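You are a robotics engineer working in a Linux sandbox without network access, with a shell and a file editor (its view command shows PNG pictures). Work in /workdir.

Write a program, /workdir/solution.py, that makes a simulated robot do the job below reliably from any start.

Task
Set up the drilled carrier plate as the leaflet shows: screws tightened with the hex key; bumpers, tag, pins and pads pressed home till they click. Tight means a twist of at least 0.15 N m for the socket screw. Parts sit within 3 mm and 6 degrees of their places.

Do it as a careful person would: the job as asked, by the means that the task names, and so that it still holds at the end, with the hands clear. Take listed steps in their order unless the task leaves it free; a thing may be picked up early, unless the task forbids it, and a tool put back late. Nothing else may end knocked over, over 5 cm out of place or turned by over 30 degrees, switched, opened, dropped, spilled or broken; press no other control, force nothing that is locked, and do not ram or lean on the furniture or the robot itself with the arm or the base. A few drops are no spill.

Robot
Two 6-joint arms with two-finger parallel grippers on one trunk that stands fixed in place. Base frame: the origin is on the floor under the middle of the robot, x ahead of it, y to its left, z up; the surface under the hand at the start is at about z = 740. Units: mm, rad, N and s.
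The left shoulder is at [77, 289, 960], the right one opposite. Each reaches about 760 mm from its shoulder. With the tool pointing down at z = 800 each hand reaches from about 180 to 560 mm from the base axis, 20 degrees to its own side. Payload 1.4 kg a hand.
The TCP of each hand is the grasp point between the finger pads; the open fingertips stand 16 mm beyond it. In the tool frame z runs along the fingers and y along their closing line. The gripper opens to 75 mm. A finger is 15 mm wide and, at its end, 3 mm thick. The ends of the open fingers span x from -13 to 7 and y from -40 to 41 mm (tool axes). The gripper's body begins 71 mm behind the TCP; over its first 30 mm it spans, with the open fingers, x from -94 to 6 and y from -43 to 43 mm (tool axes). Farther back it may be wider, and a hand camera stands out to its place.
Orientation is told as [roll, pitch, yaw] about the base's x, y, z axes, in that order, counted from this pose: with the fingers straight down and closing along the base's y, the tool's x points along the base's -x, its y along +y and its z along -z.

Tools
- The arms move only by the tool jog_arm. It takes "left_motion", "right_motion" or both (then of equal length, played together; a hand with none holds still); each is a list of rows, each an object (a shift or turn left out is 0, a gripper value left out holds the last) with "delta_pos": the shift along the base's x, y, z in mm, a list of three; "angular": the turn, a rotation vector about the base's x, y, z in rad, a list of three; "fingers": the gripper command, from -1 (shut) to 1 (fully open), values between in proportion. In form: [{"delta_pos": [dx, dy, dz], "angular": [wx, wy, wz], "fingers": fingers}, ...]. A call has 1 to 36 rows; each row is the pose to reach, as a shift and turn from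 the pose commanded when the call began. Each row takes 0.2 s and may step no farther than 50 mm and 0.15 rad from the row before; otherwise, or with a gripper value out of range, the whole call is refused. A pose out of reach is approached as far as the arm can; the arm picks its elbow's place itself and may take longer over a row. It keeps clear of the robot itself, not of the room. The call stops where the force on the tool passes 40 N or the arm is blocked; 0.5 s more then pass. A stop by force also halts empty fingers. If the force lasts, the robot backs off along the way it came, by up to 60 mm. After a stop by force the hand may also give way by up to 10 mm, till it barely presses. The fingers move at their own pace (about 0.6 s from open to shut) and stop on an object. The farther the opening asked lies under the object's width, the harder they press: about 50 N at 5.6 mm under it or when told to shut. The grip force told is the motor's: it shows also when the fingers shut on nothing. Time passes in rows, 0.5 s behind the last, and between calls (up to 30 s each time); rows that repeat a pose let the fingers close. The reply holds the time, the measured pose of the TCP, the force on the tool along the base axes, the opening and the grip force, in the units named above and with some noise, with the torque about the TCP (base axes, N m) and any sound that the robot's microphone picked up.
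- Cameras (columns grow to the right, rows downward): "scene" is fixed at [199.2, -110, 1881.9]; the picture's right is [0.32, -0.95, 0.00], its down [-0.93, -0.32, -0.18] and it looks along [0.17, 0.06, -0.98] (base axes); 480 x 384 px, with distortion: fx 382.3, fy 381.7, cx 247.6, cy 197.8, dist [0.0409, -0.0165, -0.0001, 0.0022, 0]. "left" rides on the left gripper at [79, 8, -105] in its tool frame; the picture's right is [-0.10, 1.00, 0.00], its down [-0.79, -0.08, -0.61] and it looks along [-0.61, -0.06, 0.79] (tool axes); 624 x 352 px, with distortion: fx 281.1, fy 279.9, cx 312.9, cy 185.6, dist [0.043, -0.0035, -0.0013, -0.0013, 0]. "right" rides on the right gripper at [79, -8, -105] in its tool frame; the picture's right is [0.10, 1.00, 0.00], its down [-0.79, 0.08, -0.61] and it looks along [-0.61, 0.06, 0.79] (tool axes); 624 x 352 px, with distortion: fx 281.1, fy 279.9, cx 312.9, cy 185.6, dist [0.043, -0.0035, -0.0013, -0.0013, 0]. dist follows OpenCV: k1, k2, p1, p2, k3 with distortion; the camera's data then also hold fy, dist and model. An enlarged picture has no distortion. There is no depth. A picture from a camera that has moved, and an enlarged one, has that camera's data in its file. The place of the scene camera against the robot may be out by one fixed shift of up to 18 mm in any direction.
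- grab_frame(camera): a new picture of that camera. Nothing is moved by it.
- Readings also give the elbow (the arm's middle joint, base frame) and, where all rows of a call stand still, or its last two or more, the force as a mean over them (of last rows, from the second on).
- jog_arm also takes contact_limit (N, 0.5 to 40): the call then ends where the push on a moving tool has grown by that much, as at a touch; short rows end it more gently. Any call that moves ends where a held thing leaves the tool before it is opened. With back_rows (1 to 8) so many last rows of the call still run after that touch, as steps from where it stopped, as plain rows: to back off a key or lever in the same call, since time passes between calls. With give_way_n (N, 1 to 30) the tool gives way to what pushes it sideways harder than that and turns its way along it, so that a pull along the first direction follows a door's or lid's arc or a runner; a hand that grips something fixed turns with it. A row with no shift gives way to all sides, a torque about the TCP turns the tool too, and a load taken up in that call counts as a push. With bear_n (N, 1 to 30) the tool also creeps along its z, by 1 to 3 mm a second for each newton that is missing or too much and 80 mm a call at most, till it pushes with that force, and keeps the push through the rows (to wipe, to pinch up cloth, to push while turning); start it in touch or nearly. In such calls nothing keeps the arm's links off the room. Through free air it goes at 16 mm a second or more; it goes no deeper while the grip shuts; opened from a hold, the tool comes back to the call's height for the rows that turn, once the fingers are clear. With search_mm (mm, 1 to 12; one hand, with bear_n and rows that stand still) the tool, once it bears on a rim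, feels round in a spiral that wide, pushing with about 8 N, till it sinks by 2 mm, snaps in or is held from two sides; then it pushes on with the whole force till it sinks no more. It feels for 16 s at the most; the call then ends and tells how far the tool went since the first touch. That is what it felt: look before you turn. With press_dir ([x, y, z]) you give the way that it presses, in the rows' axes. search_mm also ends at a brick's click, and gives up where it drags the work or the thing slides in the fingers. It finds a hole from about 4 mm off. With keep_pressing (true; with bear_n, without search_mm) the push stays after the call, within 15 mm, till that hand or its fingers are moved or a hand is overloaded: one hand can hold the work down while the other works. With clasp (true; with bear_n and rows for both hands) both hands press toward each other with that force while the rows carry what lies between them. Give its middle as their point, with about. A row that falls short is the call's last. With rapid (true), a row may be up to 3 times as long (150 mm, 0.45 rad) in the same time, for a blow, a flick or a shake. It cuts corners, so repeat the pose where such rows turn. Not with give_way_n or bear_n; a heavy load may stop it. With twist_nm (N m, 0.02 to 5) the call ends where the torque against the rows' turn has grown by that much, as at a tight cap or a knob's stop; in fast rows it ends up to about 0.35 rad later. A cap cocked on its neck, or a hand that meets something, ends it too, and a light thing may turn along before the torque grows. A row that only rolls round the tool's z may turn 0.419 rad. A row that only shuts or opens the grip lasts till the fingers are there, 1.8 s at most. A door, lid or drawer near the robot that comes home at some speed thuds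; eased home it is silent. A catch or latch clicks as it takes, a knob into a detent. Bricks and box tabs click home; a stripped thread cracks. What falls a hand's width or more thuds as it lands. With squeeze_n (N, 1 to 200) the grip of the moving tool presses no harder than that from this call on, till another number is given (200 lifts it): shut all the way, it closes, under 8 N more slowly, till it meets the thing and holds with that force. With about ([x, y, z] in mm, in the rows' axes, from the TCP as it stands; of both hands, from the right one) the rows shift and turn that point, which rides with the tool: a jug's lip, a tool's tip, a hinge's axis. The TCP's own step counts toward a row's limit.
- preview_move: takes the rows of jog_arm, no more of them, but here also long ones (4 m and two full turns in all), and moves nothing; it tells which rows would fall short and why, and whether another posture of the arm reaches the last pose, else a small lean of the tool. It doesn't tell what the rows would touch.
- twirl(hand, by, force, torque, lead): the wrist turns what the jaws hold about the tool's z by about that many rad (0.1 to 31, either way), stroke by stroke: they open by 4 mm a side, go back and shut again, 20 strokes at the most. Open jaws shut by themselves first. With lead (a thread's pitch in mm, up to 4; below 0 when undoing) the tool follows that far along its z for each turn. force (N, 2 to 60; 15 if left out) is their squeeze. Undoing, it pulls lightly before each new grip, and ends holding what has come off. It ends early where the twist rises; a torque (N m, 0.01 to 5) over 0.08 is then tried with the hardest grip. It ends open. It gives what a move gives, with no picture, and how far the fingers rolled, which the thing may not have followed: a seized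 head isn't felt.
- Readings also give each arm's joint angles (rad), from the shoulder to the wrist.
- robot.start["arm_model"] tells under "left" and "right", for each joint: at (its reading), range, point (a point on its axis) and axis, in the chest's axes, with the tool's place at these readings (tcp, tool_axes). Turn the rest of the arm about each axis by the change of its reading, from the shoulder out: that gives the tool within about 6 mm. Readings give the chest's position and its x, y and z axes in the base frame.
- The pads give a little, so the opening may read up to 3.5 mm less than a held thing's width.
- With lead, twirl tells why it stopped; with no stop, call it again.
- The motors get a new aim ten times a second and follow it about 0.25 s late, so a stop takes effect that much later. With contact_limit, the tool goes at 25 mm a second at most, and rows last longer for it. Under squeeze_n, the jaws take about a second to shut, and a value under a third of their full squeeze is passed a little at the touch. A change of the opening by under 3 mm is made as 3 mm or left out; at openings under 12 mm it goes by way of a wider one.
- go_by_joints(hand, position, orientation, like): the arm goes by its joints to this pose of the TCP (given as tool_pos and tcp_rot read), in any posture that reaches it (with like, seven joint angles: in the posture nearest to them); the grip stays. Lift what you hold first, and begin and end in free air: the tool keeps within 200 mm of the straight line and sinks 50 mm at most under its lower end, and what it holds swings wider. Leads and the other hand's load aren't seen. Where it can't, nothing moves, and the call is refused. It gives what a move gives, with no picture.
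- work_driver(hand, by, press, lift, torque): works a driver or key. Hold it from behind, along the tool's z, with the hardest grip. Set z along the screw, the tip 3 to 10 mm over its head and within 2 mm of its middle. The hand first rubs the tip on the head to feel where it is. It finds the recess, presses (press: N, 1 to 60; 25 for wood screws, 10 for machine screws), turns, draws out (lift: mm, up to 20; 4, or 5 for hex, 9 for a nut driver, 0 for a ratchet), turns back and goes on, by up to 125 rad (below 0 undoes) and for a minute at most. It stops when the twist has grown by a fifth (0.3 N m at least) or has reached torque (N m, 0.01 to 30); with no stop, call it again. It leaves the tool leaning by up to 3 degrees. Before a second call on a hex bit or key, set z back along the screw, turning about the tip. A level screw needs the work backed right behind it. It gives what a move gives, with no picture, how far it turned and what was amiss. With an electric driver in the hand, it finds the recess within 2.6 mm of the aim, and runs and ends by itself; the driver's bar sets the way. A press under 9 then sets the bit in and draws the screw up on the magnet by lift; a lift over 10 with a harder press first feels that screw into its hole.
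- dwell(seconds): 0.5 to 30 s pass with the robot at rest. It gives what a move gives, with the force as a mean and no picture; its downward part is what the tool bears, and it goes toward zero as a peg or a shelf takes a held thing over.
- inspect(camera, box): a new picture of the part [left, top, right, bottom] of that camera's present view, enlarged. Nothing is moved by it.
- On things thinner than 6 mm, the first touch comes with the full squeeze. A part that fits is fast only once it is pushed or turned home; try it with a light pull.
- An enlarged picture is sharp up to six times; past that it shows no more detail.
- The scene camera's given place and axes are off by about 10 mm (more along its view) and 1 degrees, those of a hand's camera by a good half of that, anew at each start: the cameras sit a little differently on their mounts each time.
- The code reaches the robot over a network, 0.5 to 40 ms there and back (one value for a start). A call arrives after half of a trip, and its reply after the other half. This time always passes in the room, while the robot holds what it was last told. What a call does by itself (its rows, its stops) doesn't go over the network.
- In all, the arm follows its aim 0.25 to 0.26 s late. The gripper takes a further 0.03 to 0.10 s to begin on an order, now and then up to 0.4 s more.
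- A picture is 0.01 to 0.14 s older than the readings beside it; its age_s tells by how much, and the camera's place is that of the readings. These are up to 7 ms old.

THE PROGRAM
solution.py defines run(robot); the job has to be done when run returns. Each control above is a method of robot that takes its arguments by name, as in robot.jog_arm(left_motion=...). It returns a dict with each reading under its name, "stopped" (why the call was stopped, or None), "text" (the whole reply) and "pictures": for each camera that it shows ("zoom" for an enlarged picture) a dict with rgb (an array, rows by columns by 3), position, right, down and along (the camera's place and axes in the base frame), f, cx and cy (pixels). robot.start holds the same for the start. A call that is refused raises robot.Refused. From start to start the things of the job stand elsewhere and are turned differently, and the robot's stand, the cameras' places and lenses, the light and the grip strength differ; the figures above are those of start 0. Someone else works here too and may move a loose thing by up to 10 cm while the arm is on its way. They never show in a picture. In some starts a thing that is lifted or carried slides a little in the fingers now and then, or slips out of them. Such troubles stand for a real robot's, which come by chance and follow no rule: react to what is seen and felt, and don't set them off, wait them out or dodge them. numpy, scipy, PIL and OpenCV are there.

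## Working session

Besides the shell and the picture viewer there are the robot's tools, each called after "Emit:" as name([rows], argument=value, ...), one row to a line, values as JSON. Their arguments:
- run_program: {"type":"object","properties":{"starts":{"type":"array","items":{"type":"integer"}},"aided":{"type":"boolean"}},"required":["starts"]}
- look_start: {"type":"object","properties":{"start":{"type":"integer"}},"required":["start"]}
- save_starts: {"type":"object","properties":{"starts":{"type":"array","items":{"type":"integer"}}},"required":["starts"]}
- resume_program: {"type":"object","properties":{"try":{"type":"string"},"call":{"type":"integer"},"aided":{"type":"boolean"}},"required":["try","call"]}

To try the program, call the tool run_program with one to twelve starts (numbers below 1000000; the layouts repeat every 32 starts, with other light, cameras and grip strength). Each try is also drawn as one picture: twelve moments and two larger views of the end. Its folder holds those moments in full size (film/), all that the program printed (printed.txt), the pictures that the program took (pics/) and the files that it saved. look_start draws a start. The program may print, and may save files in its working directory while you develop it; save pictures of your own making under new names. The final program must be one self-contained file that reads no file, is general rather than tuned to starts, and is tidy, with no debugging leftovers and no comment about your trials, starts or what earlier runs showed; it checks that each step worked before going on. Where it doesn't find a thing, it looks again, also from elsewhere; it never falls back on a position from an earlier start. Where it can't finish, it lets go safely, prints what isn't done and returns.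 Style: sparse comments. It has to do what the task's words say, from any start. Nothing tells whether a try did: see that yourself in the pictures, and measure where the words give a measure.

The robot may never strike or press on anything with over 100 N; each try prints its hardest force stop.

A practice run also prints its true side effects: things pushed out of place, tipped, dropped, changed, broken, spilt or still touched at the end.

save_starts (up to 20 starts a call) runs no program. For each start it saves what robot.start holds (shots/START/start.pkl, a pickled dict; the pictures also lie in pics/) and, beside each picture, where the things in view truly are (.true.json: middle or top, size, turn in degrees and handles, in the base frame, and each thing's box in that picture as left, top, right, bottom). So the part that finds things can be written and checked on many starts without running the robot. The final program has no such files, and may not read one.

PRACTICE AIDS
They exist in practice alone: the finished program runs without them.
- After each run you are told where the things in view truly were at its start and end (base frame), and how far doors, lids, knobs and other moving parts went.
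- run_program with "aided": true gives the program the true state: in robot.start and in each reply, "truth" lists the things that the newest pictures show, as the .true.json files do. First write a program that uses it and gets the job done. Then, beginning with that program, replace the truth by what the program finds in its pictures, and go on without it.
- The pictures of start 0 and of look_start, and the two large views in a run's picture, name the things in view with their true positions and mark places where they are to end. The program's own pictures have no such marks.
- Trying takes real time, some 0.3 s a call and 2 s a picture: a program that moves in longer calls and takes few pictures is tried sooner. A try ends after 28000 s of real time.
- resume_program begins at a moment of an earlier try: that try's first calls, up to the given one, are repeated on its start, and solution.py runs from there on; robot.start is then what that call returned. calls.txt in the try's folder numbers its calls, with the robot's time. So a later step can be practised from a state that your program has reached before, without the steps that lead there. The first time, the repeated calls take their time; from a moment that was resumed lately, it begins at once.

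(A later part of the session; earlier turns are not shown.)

View /workdir/v/a.png

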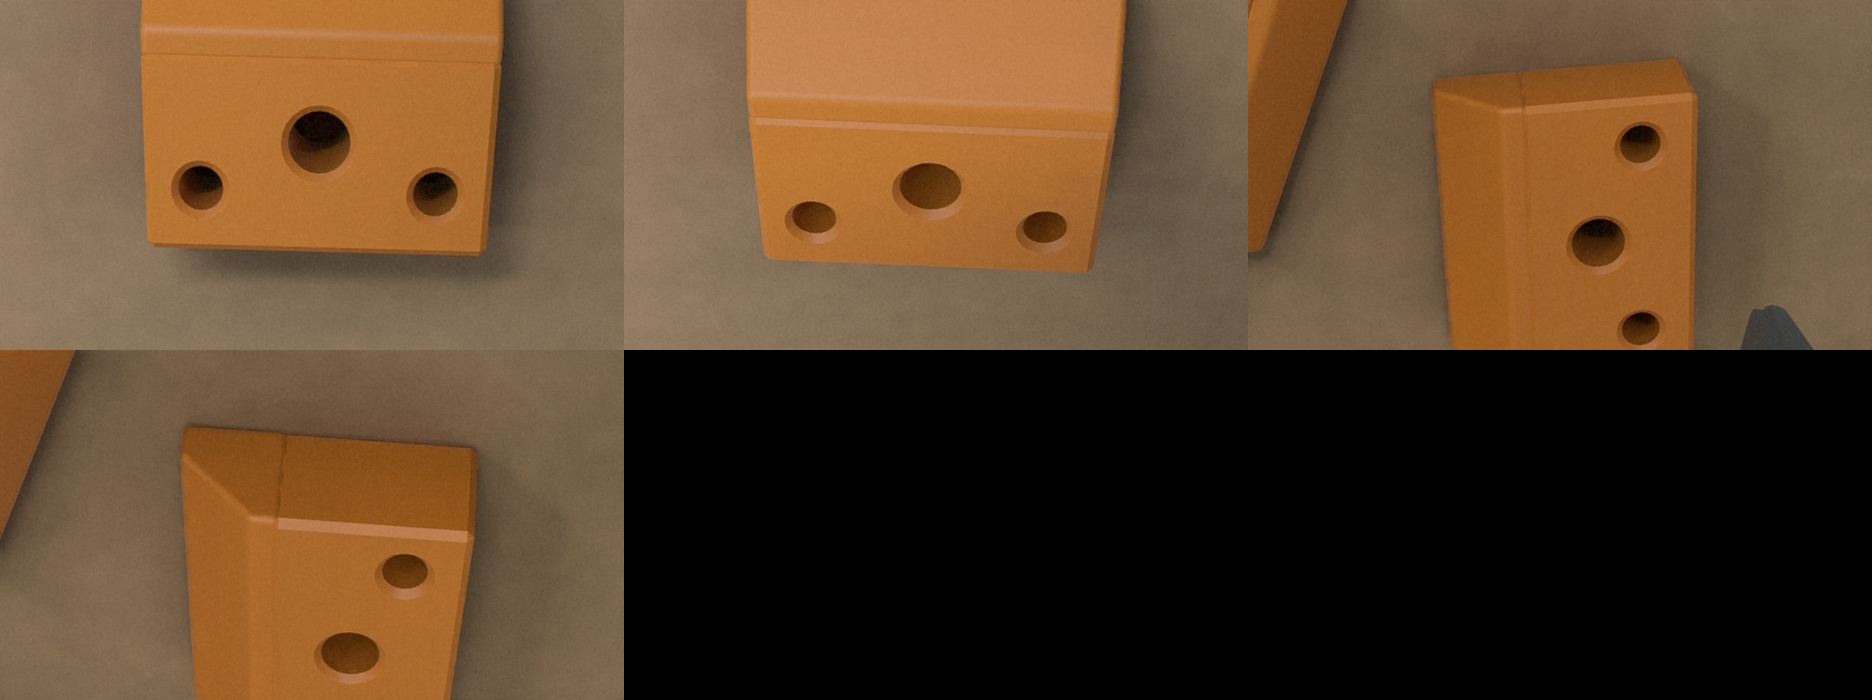

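```bash
cd /workdir; ls; wc -l src/* dev/*.py
```

```text
dev
pics
runs
shots
solution.py
src
start0
v
    97 src/a_geom.py
   279 src/b_shapes.py
   186 src/c_vision.py
   282 src/d_arm.py
    69 src/e_plate.py
   242 src/f_world.py
   304 src/g_plan.py
   162 src/h_moves.py
    94 src/i_hands.py
    65 dev/base.py
    29 dev/cal0.py
    36 dev/drive.py
    62 dev/ex5.py
    15 dev/fing.py
    51 dev/harness.py
    12 dev/let.py
    62 dev/lib.py
    21 dev/pfit.py
     7 dev/show.py
    17 dev/t1.py
    18 dev/t10.py
    58 dev/t11.py
    18 dev/t12.py
    13 dev/t13.py
     7 dev/t14.py
     6 dev/t15.py
    23 dev/t2.py
    12 dev/t20.py
    10 dev/t21.py
     5 dev/t22.py
    28 dev/t23.py
    18 dev/t24.py
    11 dev/t25.py
    30 dev/t26.py
    16 dev/t27.py
    10 dev/t28.py
    21 dev/t3.py
    36 dev/t30.py
    11 dev/t31.py
    15 dev/t4.py
    62 dev/t5.py
     9 dev/t6.py
    13 dev/t7.py
    10 dev/t8.py
    16 dev/t9.py
    12 dev/vw.py
  2580 total
```

```bash
cd /workdir; cat src/a_geom.py src/b_shapes.py
```

```text
"""Sets up the drilled carrier plate: guides, screws, bumpers, tag, pins, posts and pads. Units: mm, rad, N."""
import functools
import itertools

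import cv2
import numpy as np
from scipy.optimize import least_squares
from scipy.spatial import ConvexHull
from scipy.spatial.transform import Rotation

cv2.setNumThreads(1)
norm = np.linalg.norm
EX, EY, EZ = np.eye(3)
DOWN = np.diag([-1.0, 1.0, -1.0])


# ---------------------------------------------------------------- geometry

def unit(v):
    v = np.asarray(v, float)
    return v / np.maximum(norm(v, axis=-1, keepdims=True), 1e-9)


def rot(v):
    return cv2.Rodrigues(np.asarray(v, float))[0]


def rotvec(R):
    return Rotation.from_matrix(R[:3, :3]).as_rotvec()


def rx(a):
    c, s = np.cos(a), np.sin(a)
    return np.array([[1, 0, 0], [0, c, -s], [0, s, c]])


def ry(a):
    c, s = np.cos(a), np.sin(a)
    return np.array([[c, 0, s], [0, 1, 0], [-s, 0, c]])


def rz(a):
    c, s = np.cos(a), np.sin(a)
    return np.array([[c, -s, 0], [s, c, 0], [0, 0, 1]])


def frame(R=np.eye(3), p=(0, 0, 0)):
    M = np.eye(4)
    M[:3, :3] = R
    M[:3, 3] = p
    return M


def shift(*p):
    return frame(p=p if len(p) == 3 else p[0])


def inv(M):
    return frame(M[:3, :3].T, -M[:3, :3].T @ M[:3, 3])


def apply(M, P):
    return np.asarray(P, float) @ M[:3, :3].T + M[:3, 3]


def twist(x):
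    return frame(rot(x[3:]), x[:3])


def untwist(M):
    return np.r_[M[:3, 3], rotvec(M)]


def angle(a, b):
    return float(np.arccos(np.clip(unit(a) @ unit(b), -1, 1)))


def wrap(a):
    return (a + np.pi) % (2 * np.pi) - np.pi


def swing(a, b):
    """The smallest rotation that takes direction a to direction b."""
    axis = np.cross(unit(a), unit(b))
    if norm(axis) < 1e-9:
        axis = np.cross(a, EX if abs(unit(a)[0]) < 0.9 else EY)
    return rot(unit(axis) * angle(a, b))


def heading(v):
    return float(np.arctan2(v[1], v[0]))


def circle(x, y, r, n):
    a = np.arange(n) * 2 * np.pi / n
    return np.c_[x + r * np.cos(a), y + r * np.sin(a)]


# ---------------------------------------------------------------- shapes

def planes(points):
    eq = ConvexHull(points).equations
    return eq[np.unique(eq.round(3), axis=0, return_index=True)[1]]


def prism(outline, z0, z1):
    return np.array([(x, y, z) for x, y in outline for z in (z0, z1)], float)


def box(x0, x1, y0, y1, z0, z1):
    return prism([(x0, y0), (x1, y0), (x1, y1), (x0, y1)], z0, z1)


class Shape:
    """A rigid thing: convex solids for hiding and collisions, sampled edges for fitting to pictures."""

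    def __init__(self):
        self.hulls, self.solids, self.walls = [], [], []
        self.rows = np.zeros((0, 14))

    def add_solid(self, points):
        self.hulls.append(np.asarray(points, float))
        self.solids.append(planes(points))
        corners = np.vstack(self.hulls)
        self.middle = (corners.min(0) + corners.max(0)) / 2
        self.radius = norm(corners - self.middle, axis=1).max()
        return self

    def add_edge(self, P, along, face1, face2, weight=1.0, dark=0):
        one = np.ones((len(P), 1))
        self.rows = np.vstack([self.rows, np.hstack([P, one * along, one * face1, one * face2, one * weight, one * dark])])

    def add_line(self, a, b, face1, face2, gap=2.0, weight=1.0, dark=0):
        a, b = np.array(a, float), np.array(b, float)
        n = max(1, round(norm(b - a) / gap))
        self.add_edge(a + ((np.arange(n) + 0.5) / n)[:, None] * (b - a), unit(b - a), face1, face2, weight, dark)

    def add_mark(self, outline, z, gap=1.5, weight=1.0, dark=0):
        """A closed outline on an upward face; with dark, its left side is the darker one."""
        for a, b in zip(outline, np.roll(outline, -1, 0)):
            self.add_line((*a, z), (*b, z), EZ, EZ, gap, weight, dark)

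    def add_ring(self, x, y, z, r, face1=(0, 1), face2=(0, 1), weight=1.0, dark=0):
        out = np.c_[circle(0, 0, 1, max(14, int(3.5 * r))), np.zeros(max(14, int(3.5 * r)))]
        self.add_edge(r * out + (x, y, z), np.cross(EZ, out), face1[0] * out + face1[1] * EZ,
                      face2[0] * out + face2[1] * EZ, weight, dark)

    def add_block(self, points, gap=2.0):
        self.add_solid(points)
        points, faces = self.hulls[-1], self.solids[-1]
        on = abs(points @ faces[:, :3].T + faces[:, 3]) < 0.05
        for i in range(len(faces)):
            for j in range(i):
                ends = points[on[:, i] & on[:, j]]
                if len(ends) == 2:
                    self.add_line(*ends, faces[i, :3], faces[j, :3], gap)
        return self

    def add_lathe(self, profile, x=0.0, y=0.0):
        """A turned solid; the profile runs as (radius, z) from bottom to top."""
        pts = np.array([(0, profile[0][1]), *profile, (0, profile[-1][1])], float)
        faces = unit(np.diff(pts, axis=0)[:, ::-1] * (1, -1))
        for i in range(1, len(pts) - 1):
            (r0, z0), (r1, z1) = pts[i], pts[i + 1]
            inner = faces[i - 1, 0] * faces[i, 1] < faces[i - 1, 1] * faces[i, 0]
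            self.add_ring(x, y, z0, r0, faces[i - 1], faces[i], 0.4 if inner else 1.0)
            if z1 - z0 > 2.5:
                self.walls.append((x, y, r0, z0, r1, z1))
                self.add_solid(np.vstack([np.c_[circle(x, y, r, 12), np.full(12, z)] for r, z in pts[i:i + 2]]))
        return self

    def edges(self, eye):
        """Edge samples that face the eye: point, direction, outward direction if on the outline, weight, dark side."""
        P, along, f1, f2 = (self.rows[:, i:i + 3] for i in (0, 3, 6, 9))
        ray = unit(eye - P)
        a, b = (f1 * ray).sum(1) > 0.04, (f2 * ray).sum(1) > 0.04
        crease = a & b & (abs(f1 - f2).sum(1) > 0.01)
        out = [np.c_[P, along, (f1 + f2) * (a ^ b)[:, None], self.rows[:, 12] * np.where(crease, 0.45, 1), self.rows[:, 13]][a | b]]
        for x, y, r0, z0, r1, z1 in self.walls:
            e = eye - (x, y, z0)
            c = (r0 + e[2] * (r1 - r0) / (z1 - z0)) / max(norm(e[:2]), 1e-6)
            if abs(c) < 0.98:
                n = max(2, round((z1 - z0) / 1.7))
                t = ((np.arange(n) + 0.5) / n)[:, None]
                for side in (-1, 1):
                    u = rz(heading(e) + side * np.arccos(c))[:, 0]
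                    d = (r1 - r0) * u + (z1 - z0) * EZ
                    out.append(np.c_[(x, y, z0) + r0 * u + t * d, np.tile(np.r_[unit(d), u, 1, 0], (n, 1))])
        return np.vstack(out)

    def hides(self, eye, P, grow):
        """Which points are hidden from the eye by this shape, grown by so much."""
        d = P - eye
        t = np.clip((self.middle - eye) @ d.T / (d * d).sum(1), 0, 1)
        near = np.flatnonzero(norm(eye + t[:, None] * d - self.middle, axis=1) < self.radius + 2 * abs(grow))
        hidden = np.zeros(len(P), bool)
        if len(near):
            for eq in self.solids:
                slope = d[near] @ eq[:, :3].T
                cross = (grow - eq[:, :3] @ eye - eq[:, 3]) / np.where(abs(slope) < 1e-9, 1e-9, slope)
                enter = np.where(slope < -1e-9, cross, 0).max(1)
                leave = np.where(slope >= -1e-9, cross, 1).min(1)
                hidden[near] |= (enter > 0.12) & (enter < np.minimum(leave, 1))
        return hidden

    def distance(self, P):
        return np.min([(P @ eq[:, :3].T + eq[:, 3]).max(-1) for eq in self.solids], axis=0)

    def surface(self, gap):
        """The corners, and points about so far apart on the faces."""
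        found = []
        for points in self.hulls:
            for corners in points[ConvexHull(points).simplices]:
                n = int(2 * np.ptp(corners, axis=0).max() / gap) + 1
                found.append(np.array([(i, j, n - i - j) for i in range(n + 1) for j in range(n + 1 - i)]) @ corners / n)
        found = np.vstack(found)
        found = found[self.distance(found) > -0.5]
        return np.vstack([*self.hulls, found[np.unique(found // gap, axis=0, return_index=True)[1]]])

    def skin(self):
        """Patches of the surface: their middles, and their normals scaled by their areas."""
        rng, found = np.random.default_rng(0), []
        hulls = [ConvexHull(points) for points in self.hulls]
        total = sum(hull.area for hull in hulls)
        for hull in hulls:
            for corners, plane in zip(hull.points[hull.simplices], hull.equations):
                area = norm(np.cross(corners[1] - corners[0], corners[2] - corners[0])) / 2
                n = int(12000 * area / total) + 1
                found.append(np.c_[rng.dirichlet((1, 1, 1), n) @ corners, np.tile(plane[:3] * area / n, (n, 1))])
        found = np.vstack(found)
        found = found[self.distance(found[:, :3] + 1.2 * unit(found[:, 3:])) > 0]
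        cells = np.c_[np.floor(found[:, :3] / np.sqrt(total / 110)), np.round(1.2 * unit(found[:, 3:]))]
        patch = np.unique(cells, axis=0, return_inverse=True)[1].ravel()
        size = norm(found[:, 3:], axis=1)
        sums = np.stack([np.bincount(patch, column) for column in (*found[:, :3].T * size, *found[:, 3:].T, size)], 1)
        sums = np.float32(sums[sums[:, 6] > total / 1500])
        return sums[:, :3] / sums[:, 6:], sums[:, 3:6]


LETTERS = (
    "74,79.5 74,82 62,86.3 62,84.3 65,83.3 65,78.2 62,77.1 62,75.1;72.3,80.8 66.5,78.8 66.5,82.7;"
    "74,5.6 62,5.6 62,-.8 62.8,-3.7 65.2,-5 67.2,-4.2 68.2,-2.3 69.3,-3.7 71.2,-4.2 73.2,-3.2 74,-.6;"
    "67.6,-.8 67,-2.3 65.6,-2.9 64.3,-2.5 63.5,-1.2 63.5,3.5 67.6,3.5;"
    "72.6,-.5 72.1,-1.7 70.9,-2.2 69.6,-1.8 69,-.6 69,3.5 72.6,3.5;"
    "73.5,-76.9 72,-75.1 69.9,-74.3 66.7,-74.2 64.5,-74.9 63,-76.3 61.9,-80.1 62.5,-83 65,-85.3 65.6,-83.6 63.5,-81.3 "
    "64,-77.8 66.3,-76.3 69.8,-76.3 71.4,-77 72.6,-79 72.5,-81.6 70.8,-83.4 71.4,-85.2 73.5,-83.1 74.2,-80;"
    "-61.5,85.6 -73.6,85.6 -73.6,80.5 -72.3,77.1 -70.8,75.9 -68.3,75 -65.5,75.1 -62.7,77 -61.5,81;"
    "-62.9,83.6 -62.9,80.7 -64.2,78 -67.4,77 -70.7,78 -72.1,81 -72.1,83.6;"
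    "-60.9,-30.8 -73.9,-30.8 -73.9,-41.1 -72.3,-41.1 -72.3,-32.9 -68,-32.9 -68,-40.2 -66.5,-40.2 -66.5,-32.9 "
    "-62.4,-32.9 -62.4,-40.8 -60.9,-40.8;"
    "-60.8,-75.2 -74,-75.2 -74,-77.5 -69,-77.5 -69,-84.8 -67.3,-84.8 -67.3,-77.5 -62.4,-77.5 -62.4,-85 -60.8,-85")

# The plate's frame: the middle of its top, x away from the red stripe, y to the left.
HOLES = {'A': (48, 80, 6.8), 'B': (48, 0, 6.8), 'C': (48, -80, 6.8), 'D': (-48, 80, 6.8), 'E': (-48, -36, 6.8),
         'F': (-48, -80, 6.8), 'thin': (4, 40, 5.8), 'thick': (4, -40, 7.8), 'tag': (-52, 26, 4.8),
         'left': (0, 129, 4.9), 'right': (0, -129, 4.9)}
STUDS = [(x, y) for x in (70.2, -70.2) for y in (134.3, -134.3)]
DOWELS = [(x, y) for x in (17.1, -17.1) for y in (136.4, -136.4)]
STRIPE = np.array([(-78, -100), (-78, 100), (-86, 100), (-86, -100)], float)
PLATE_HEIGHT = 28.0


def make_plate():
    plate = Shape().add_solid(box(-88, 88, -152, 152, -PLATE_HEIGHT, 0))
    rim = box(-87.5, 87.5, -151.5, 151.5, 0, 0)[::2]
    for a, b in zip(rim, np.roll(rim, -1, 0)):
        plate.add_line(a, b, EZ, EZ, 5, 0.4)
    plate.add_mark(STRIPE, 0, 3, dark=1)
    for outline in LETTERS.split(';'):
        plate.add_mark(np.array([p.split(',') for p in outline.split()], float), 0, 2.2, dark=1)
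    for x, y, r in HOLES.values():
        plate.add_ring(x, y, 0, r, weight=0.6)
    for x, y in STUDS:
        plate.add_lathe([(4.8, 0), (4.8, 12), (3.8, 13)], x, y)
    for x, y in DOWELS:
        plate.add_lathe([(2.9, 0), (2.9, 10), (2, 11)], x, y)
    return plate


PLATE = make_plate()


def make_part(profile, *rings):
    part = Shape().add_lathe(profile)
    for z, r, weight, dark in rings:
        part.add_ring(0, 0, z, r, weight=weight, dark=dark)
    return part


def make_post(h):
    return make_part([(5, 0), (5.9, 1), (5.9, 14.5), (10, 14.5), (10, h - 9), (9, h - 8), (4, h - 8), (3.9, h)])


def make_pin(stub, body, nose):
    return make_part([(stub - 1, 0), (stub, 1.2), (stub, 14.5), (body, 14.5), (body, 54), (body - 1, 55), (nose, 55),
                      (nose, 80), (0.47 * nose, 90)])


def make_guide():
    guide = Shape().add_block([(x, y, z) for y in (-24.8, 24.8) for x, z in ((-21, 0), (21, 0), (21, 17.7), (-9, 17.7), (-21, 5))])
    for x, y, r in ((6, 0, 4.5), (13, 17, 3.2), (13, -17, 3.2)):
        guide.add_ring(x, y, 17.2, r, dark=1)
        guide.add_ring(x, y, 18, r + 0.9, weight=0.4)
    return guide


@functools.lru_cache(200)
def make_hand(width):
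    """The left gripper in its tool frame at this opening; its edges are the fingers' outline as the hand camera sees it."""
    hand = Shape()
    for side in (1, -1):
        def at(*points):
            return [(x, side * (y + width / 2), z) for x, y, z in points]
        for a, b, gap in (((5.5, 3.35, 13), (6.6, 7.8, -13.75), 1), ((6.6, 7.8, -13.75), (5.1, 20.75, -40), 2),
                          ((5, 1.2, 16.5), (5, 2.2, 16.5), 0.15)):
            hand.add_line(*at(a, b), EX, EX, gap, dark=-side)
        for a, b, gap in (((-6.2, 0, 15), (4.7, 0.15, 16), 1), ((-31, 0.3, -15), (-6.2, 0, 15), 2)):
            hand.add_line(*at(a, b), -side * EY, -side * EY, gap, dark=-side)
        knee = [(7, 0, -14), (7, 8, -14), (-32, 0, -14), (-32, 8, -14)]
        hand.add_solid(at((6, 0, 16), (6, 3, 16), (-6.5, 0, 16), (-6.5, 3, 16), *knee))
        hand.add_solid(at(*knee, (7, 0, -62), (7, 31, -55), (7, 31, -71), (7, 0, -71), (-92, 0, -71), (-92, 31, -71),
                          (-88, 0, -48), (-88, 24, -48)))
    hand.add_solid(box(-95, 7, -44, 44, -92, -66))
    hand.add_solid(prism(circle(-44, 0, 38, 10), -215, -92))
    hand.add_solid(box(-11, 11, -11, 11, -11, 11) @ ry(-0.657).T + (88.5, 10, -118.5))
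    hand.add_solid(np.vstack([box(-10, -10, -5, 5, -131, -121), box(85, 85, 5, 15, -124, -114)]))
    return hand


def make_rack():
    rack = Shape().add_block(box(-78, 78, -80, 80, 0, 20), 4)
    for x, y, r in RACK_HOLES:
        rack.add_ring(x, y, 20, r, dark=1)
    return rack


def make_block():
    block = Shape().add_block(box(-34.5, 34.5, -44.5, 44.5, 0, 39))
    block.add_ring(0, 0, 39.5, 5, dark=1)
    return block


def make_key():
    return make_part([(3.2, 0), (3.2, KEY_LENGTH - 18)]).add_block(box(-8, 8, -34.7, 34.7, KEY_LENGTH - 18, KEY_LENGTH))


class Kind:
    """A sort of thing. Rests are the tilts in which it can lie; stub is how deep it can stand in a hole."""

    def __init__(self, name, colour, count, shape, rests=(0,), stub=0, round=True):
        self.name, self.colour, self.count, self.shape, self.painted = name, colour, count, shape, shape
        self.rests, self.stub, self.round = np.radians(rests), stub, round
        self.corners = np.vstack(shape.hulls)
        self.height = self.corners[:, 2].max()


RACK_HOLES = [(x, y, r) for x, r in ((-52.3, 4.5), (0, 7), (52.3, 6.8)) for y in (-54.2, 0, 54.2)]
KEY_LENGTH = 98.0
LEAFLET = Kind('leaflet', 'pale', 1, Shape().add_block([(x, y, z) for y in (-212, 212) for x, z in ((-90, 0), (90, 0), (48, 258))], 8), round=False)
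TRAY = Kind('tray', 'pale', 1, Shape().add_block(box(-70.7, 70.7, -120.5, 120.5, 0, 9), 5), round=False)
RACK = Kind('rack', 'blue', 1, make_rack(), round=False)
BLOCK = Kind('key block', 'black', 1, make_block(), round=False)
KEY = Kind('hex key', 'red', 1, make_key(), (0, 86), 32, round=False)
KEY.painted = Shape().add_solid(KEY.shape.hulls[-1])
GUIDE = Kind('end guide', 'orange', 2, make_guide(), (0, 90, 180), round=False)
SCREW = Kind('screw', 'black', 2, make_part([(3.2, 0), (3.9, 0.8), (3.9, 25), (6.5, 25), (6.5, 32.2), (5.8, 33)]), (83, 180))
TAG = Kind('tag', 'brass', 1, make_part([(3, 0), (4, 1), (4, 10), (14, 10), (14, 21), (12, 23)], (23, 8, 1, 1), (23, 6, 1, -1)),
           (0, 42, 90, 180), 10)
BUMPER = Kind('bumper', 'black', 4, make_part([(14, 0), (14, 18)], (18, 6.2, 0.5, 0), (17, 5.1, 0.7, 1)), (0, 90))
THIN_PIN = Kind('thin pin', 'steel', 1, make_pin(5, 10, 6), (0, 90), 13)
THICK_PIN = Kind('thick pin', 'steel', 1, make_pin(7, 12, 8), (0, 90), 13)
SHORT_POST = Kind('gold post', 'brass', 2, make_post(53), (0, 90), 13)
TALL_POST = Kind('black post', 'black', 2, make_post(73), (0, 90), 13)
PAD = Kind('pad', 'green', 4, make_part([(12, 0), (12, 13.5), (11, 14.5)]), (0, 90))
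PARTS = (GUIDE, SCREW, TAG, BUMPER, THIN_PIN, THICK_PIN, SHORT_POST, TALL_POST, PAD)
```

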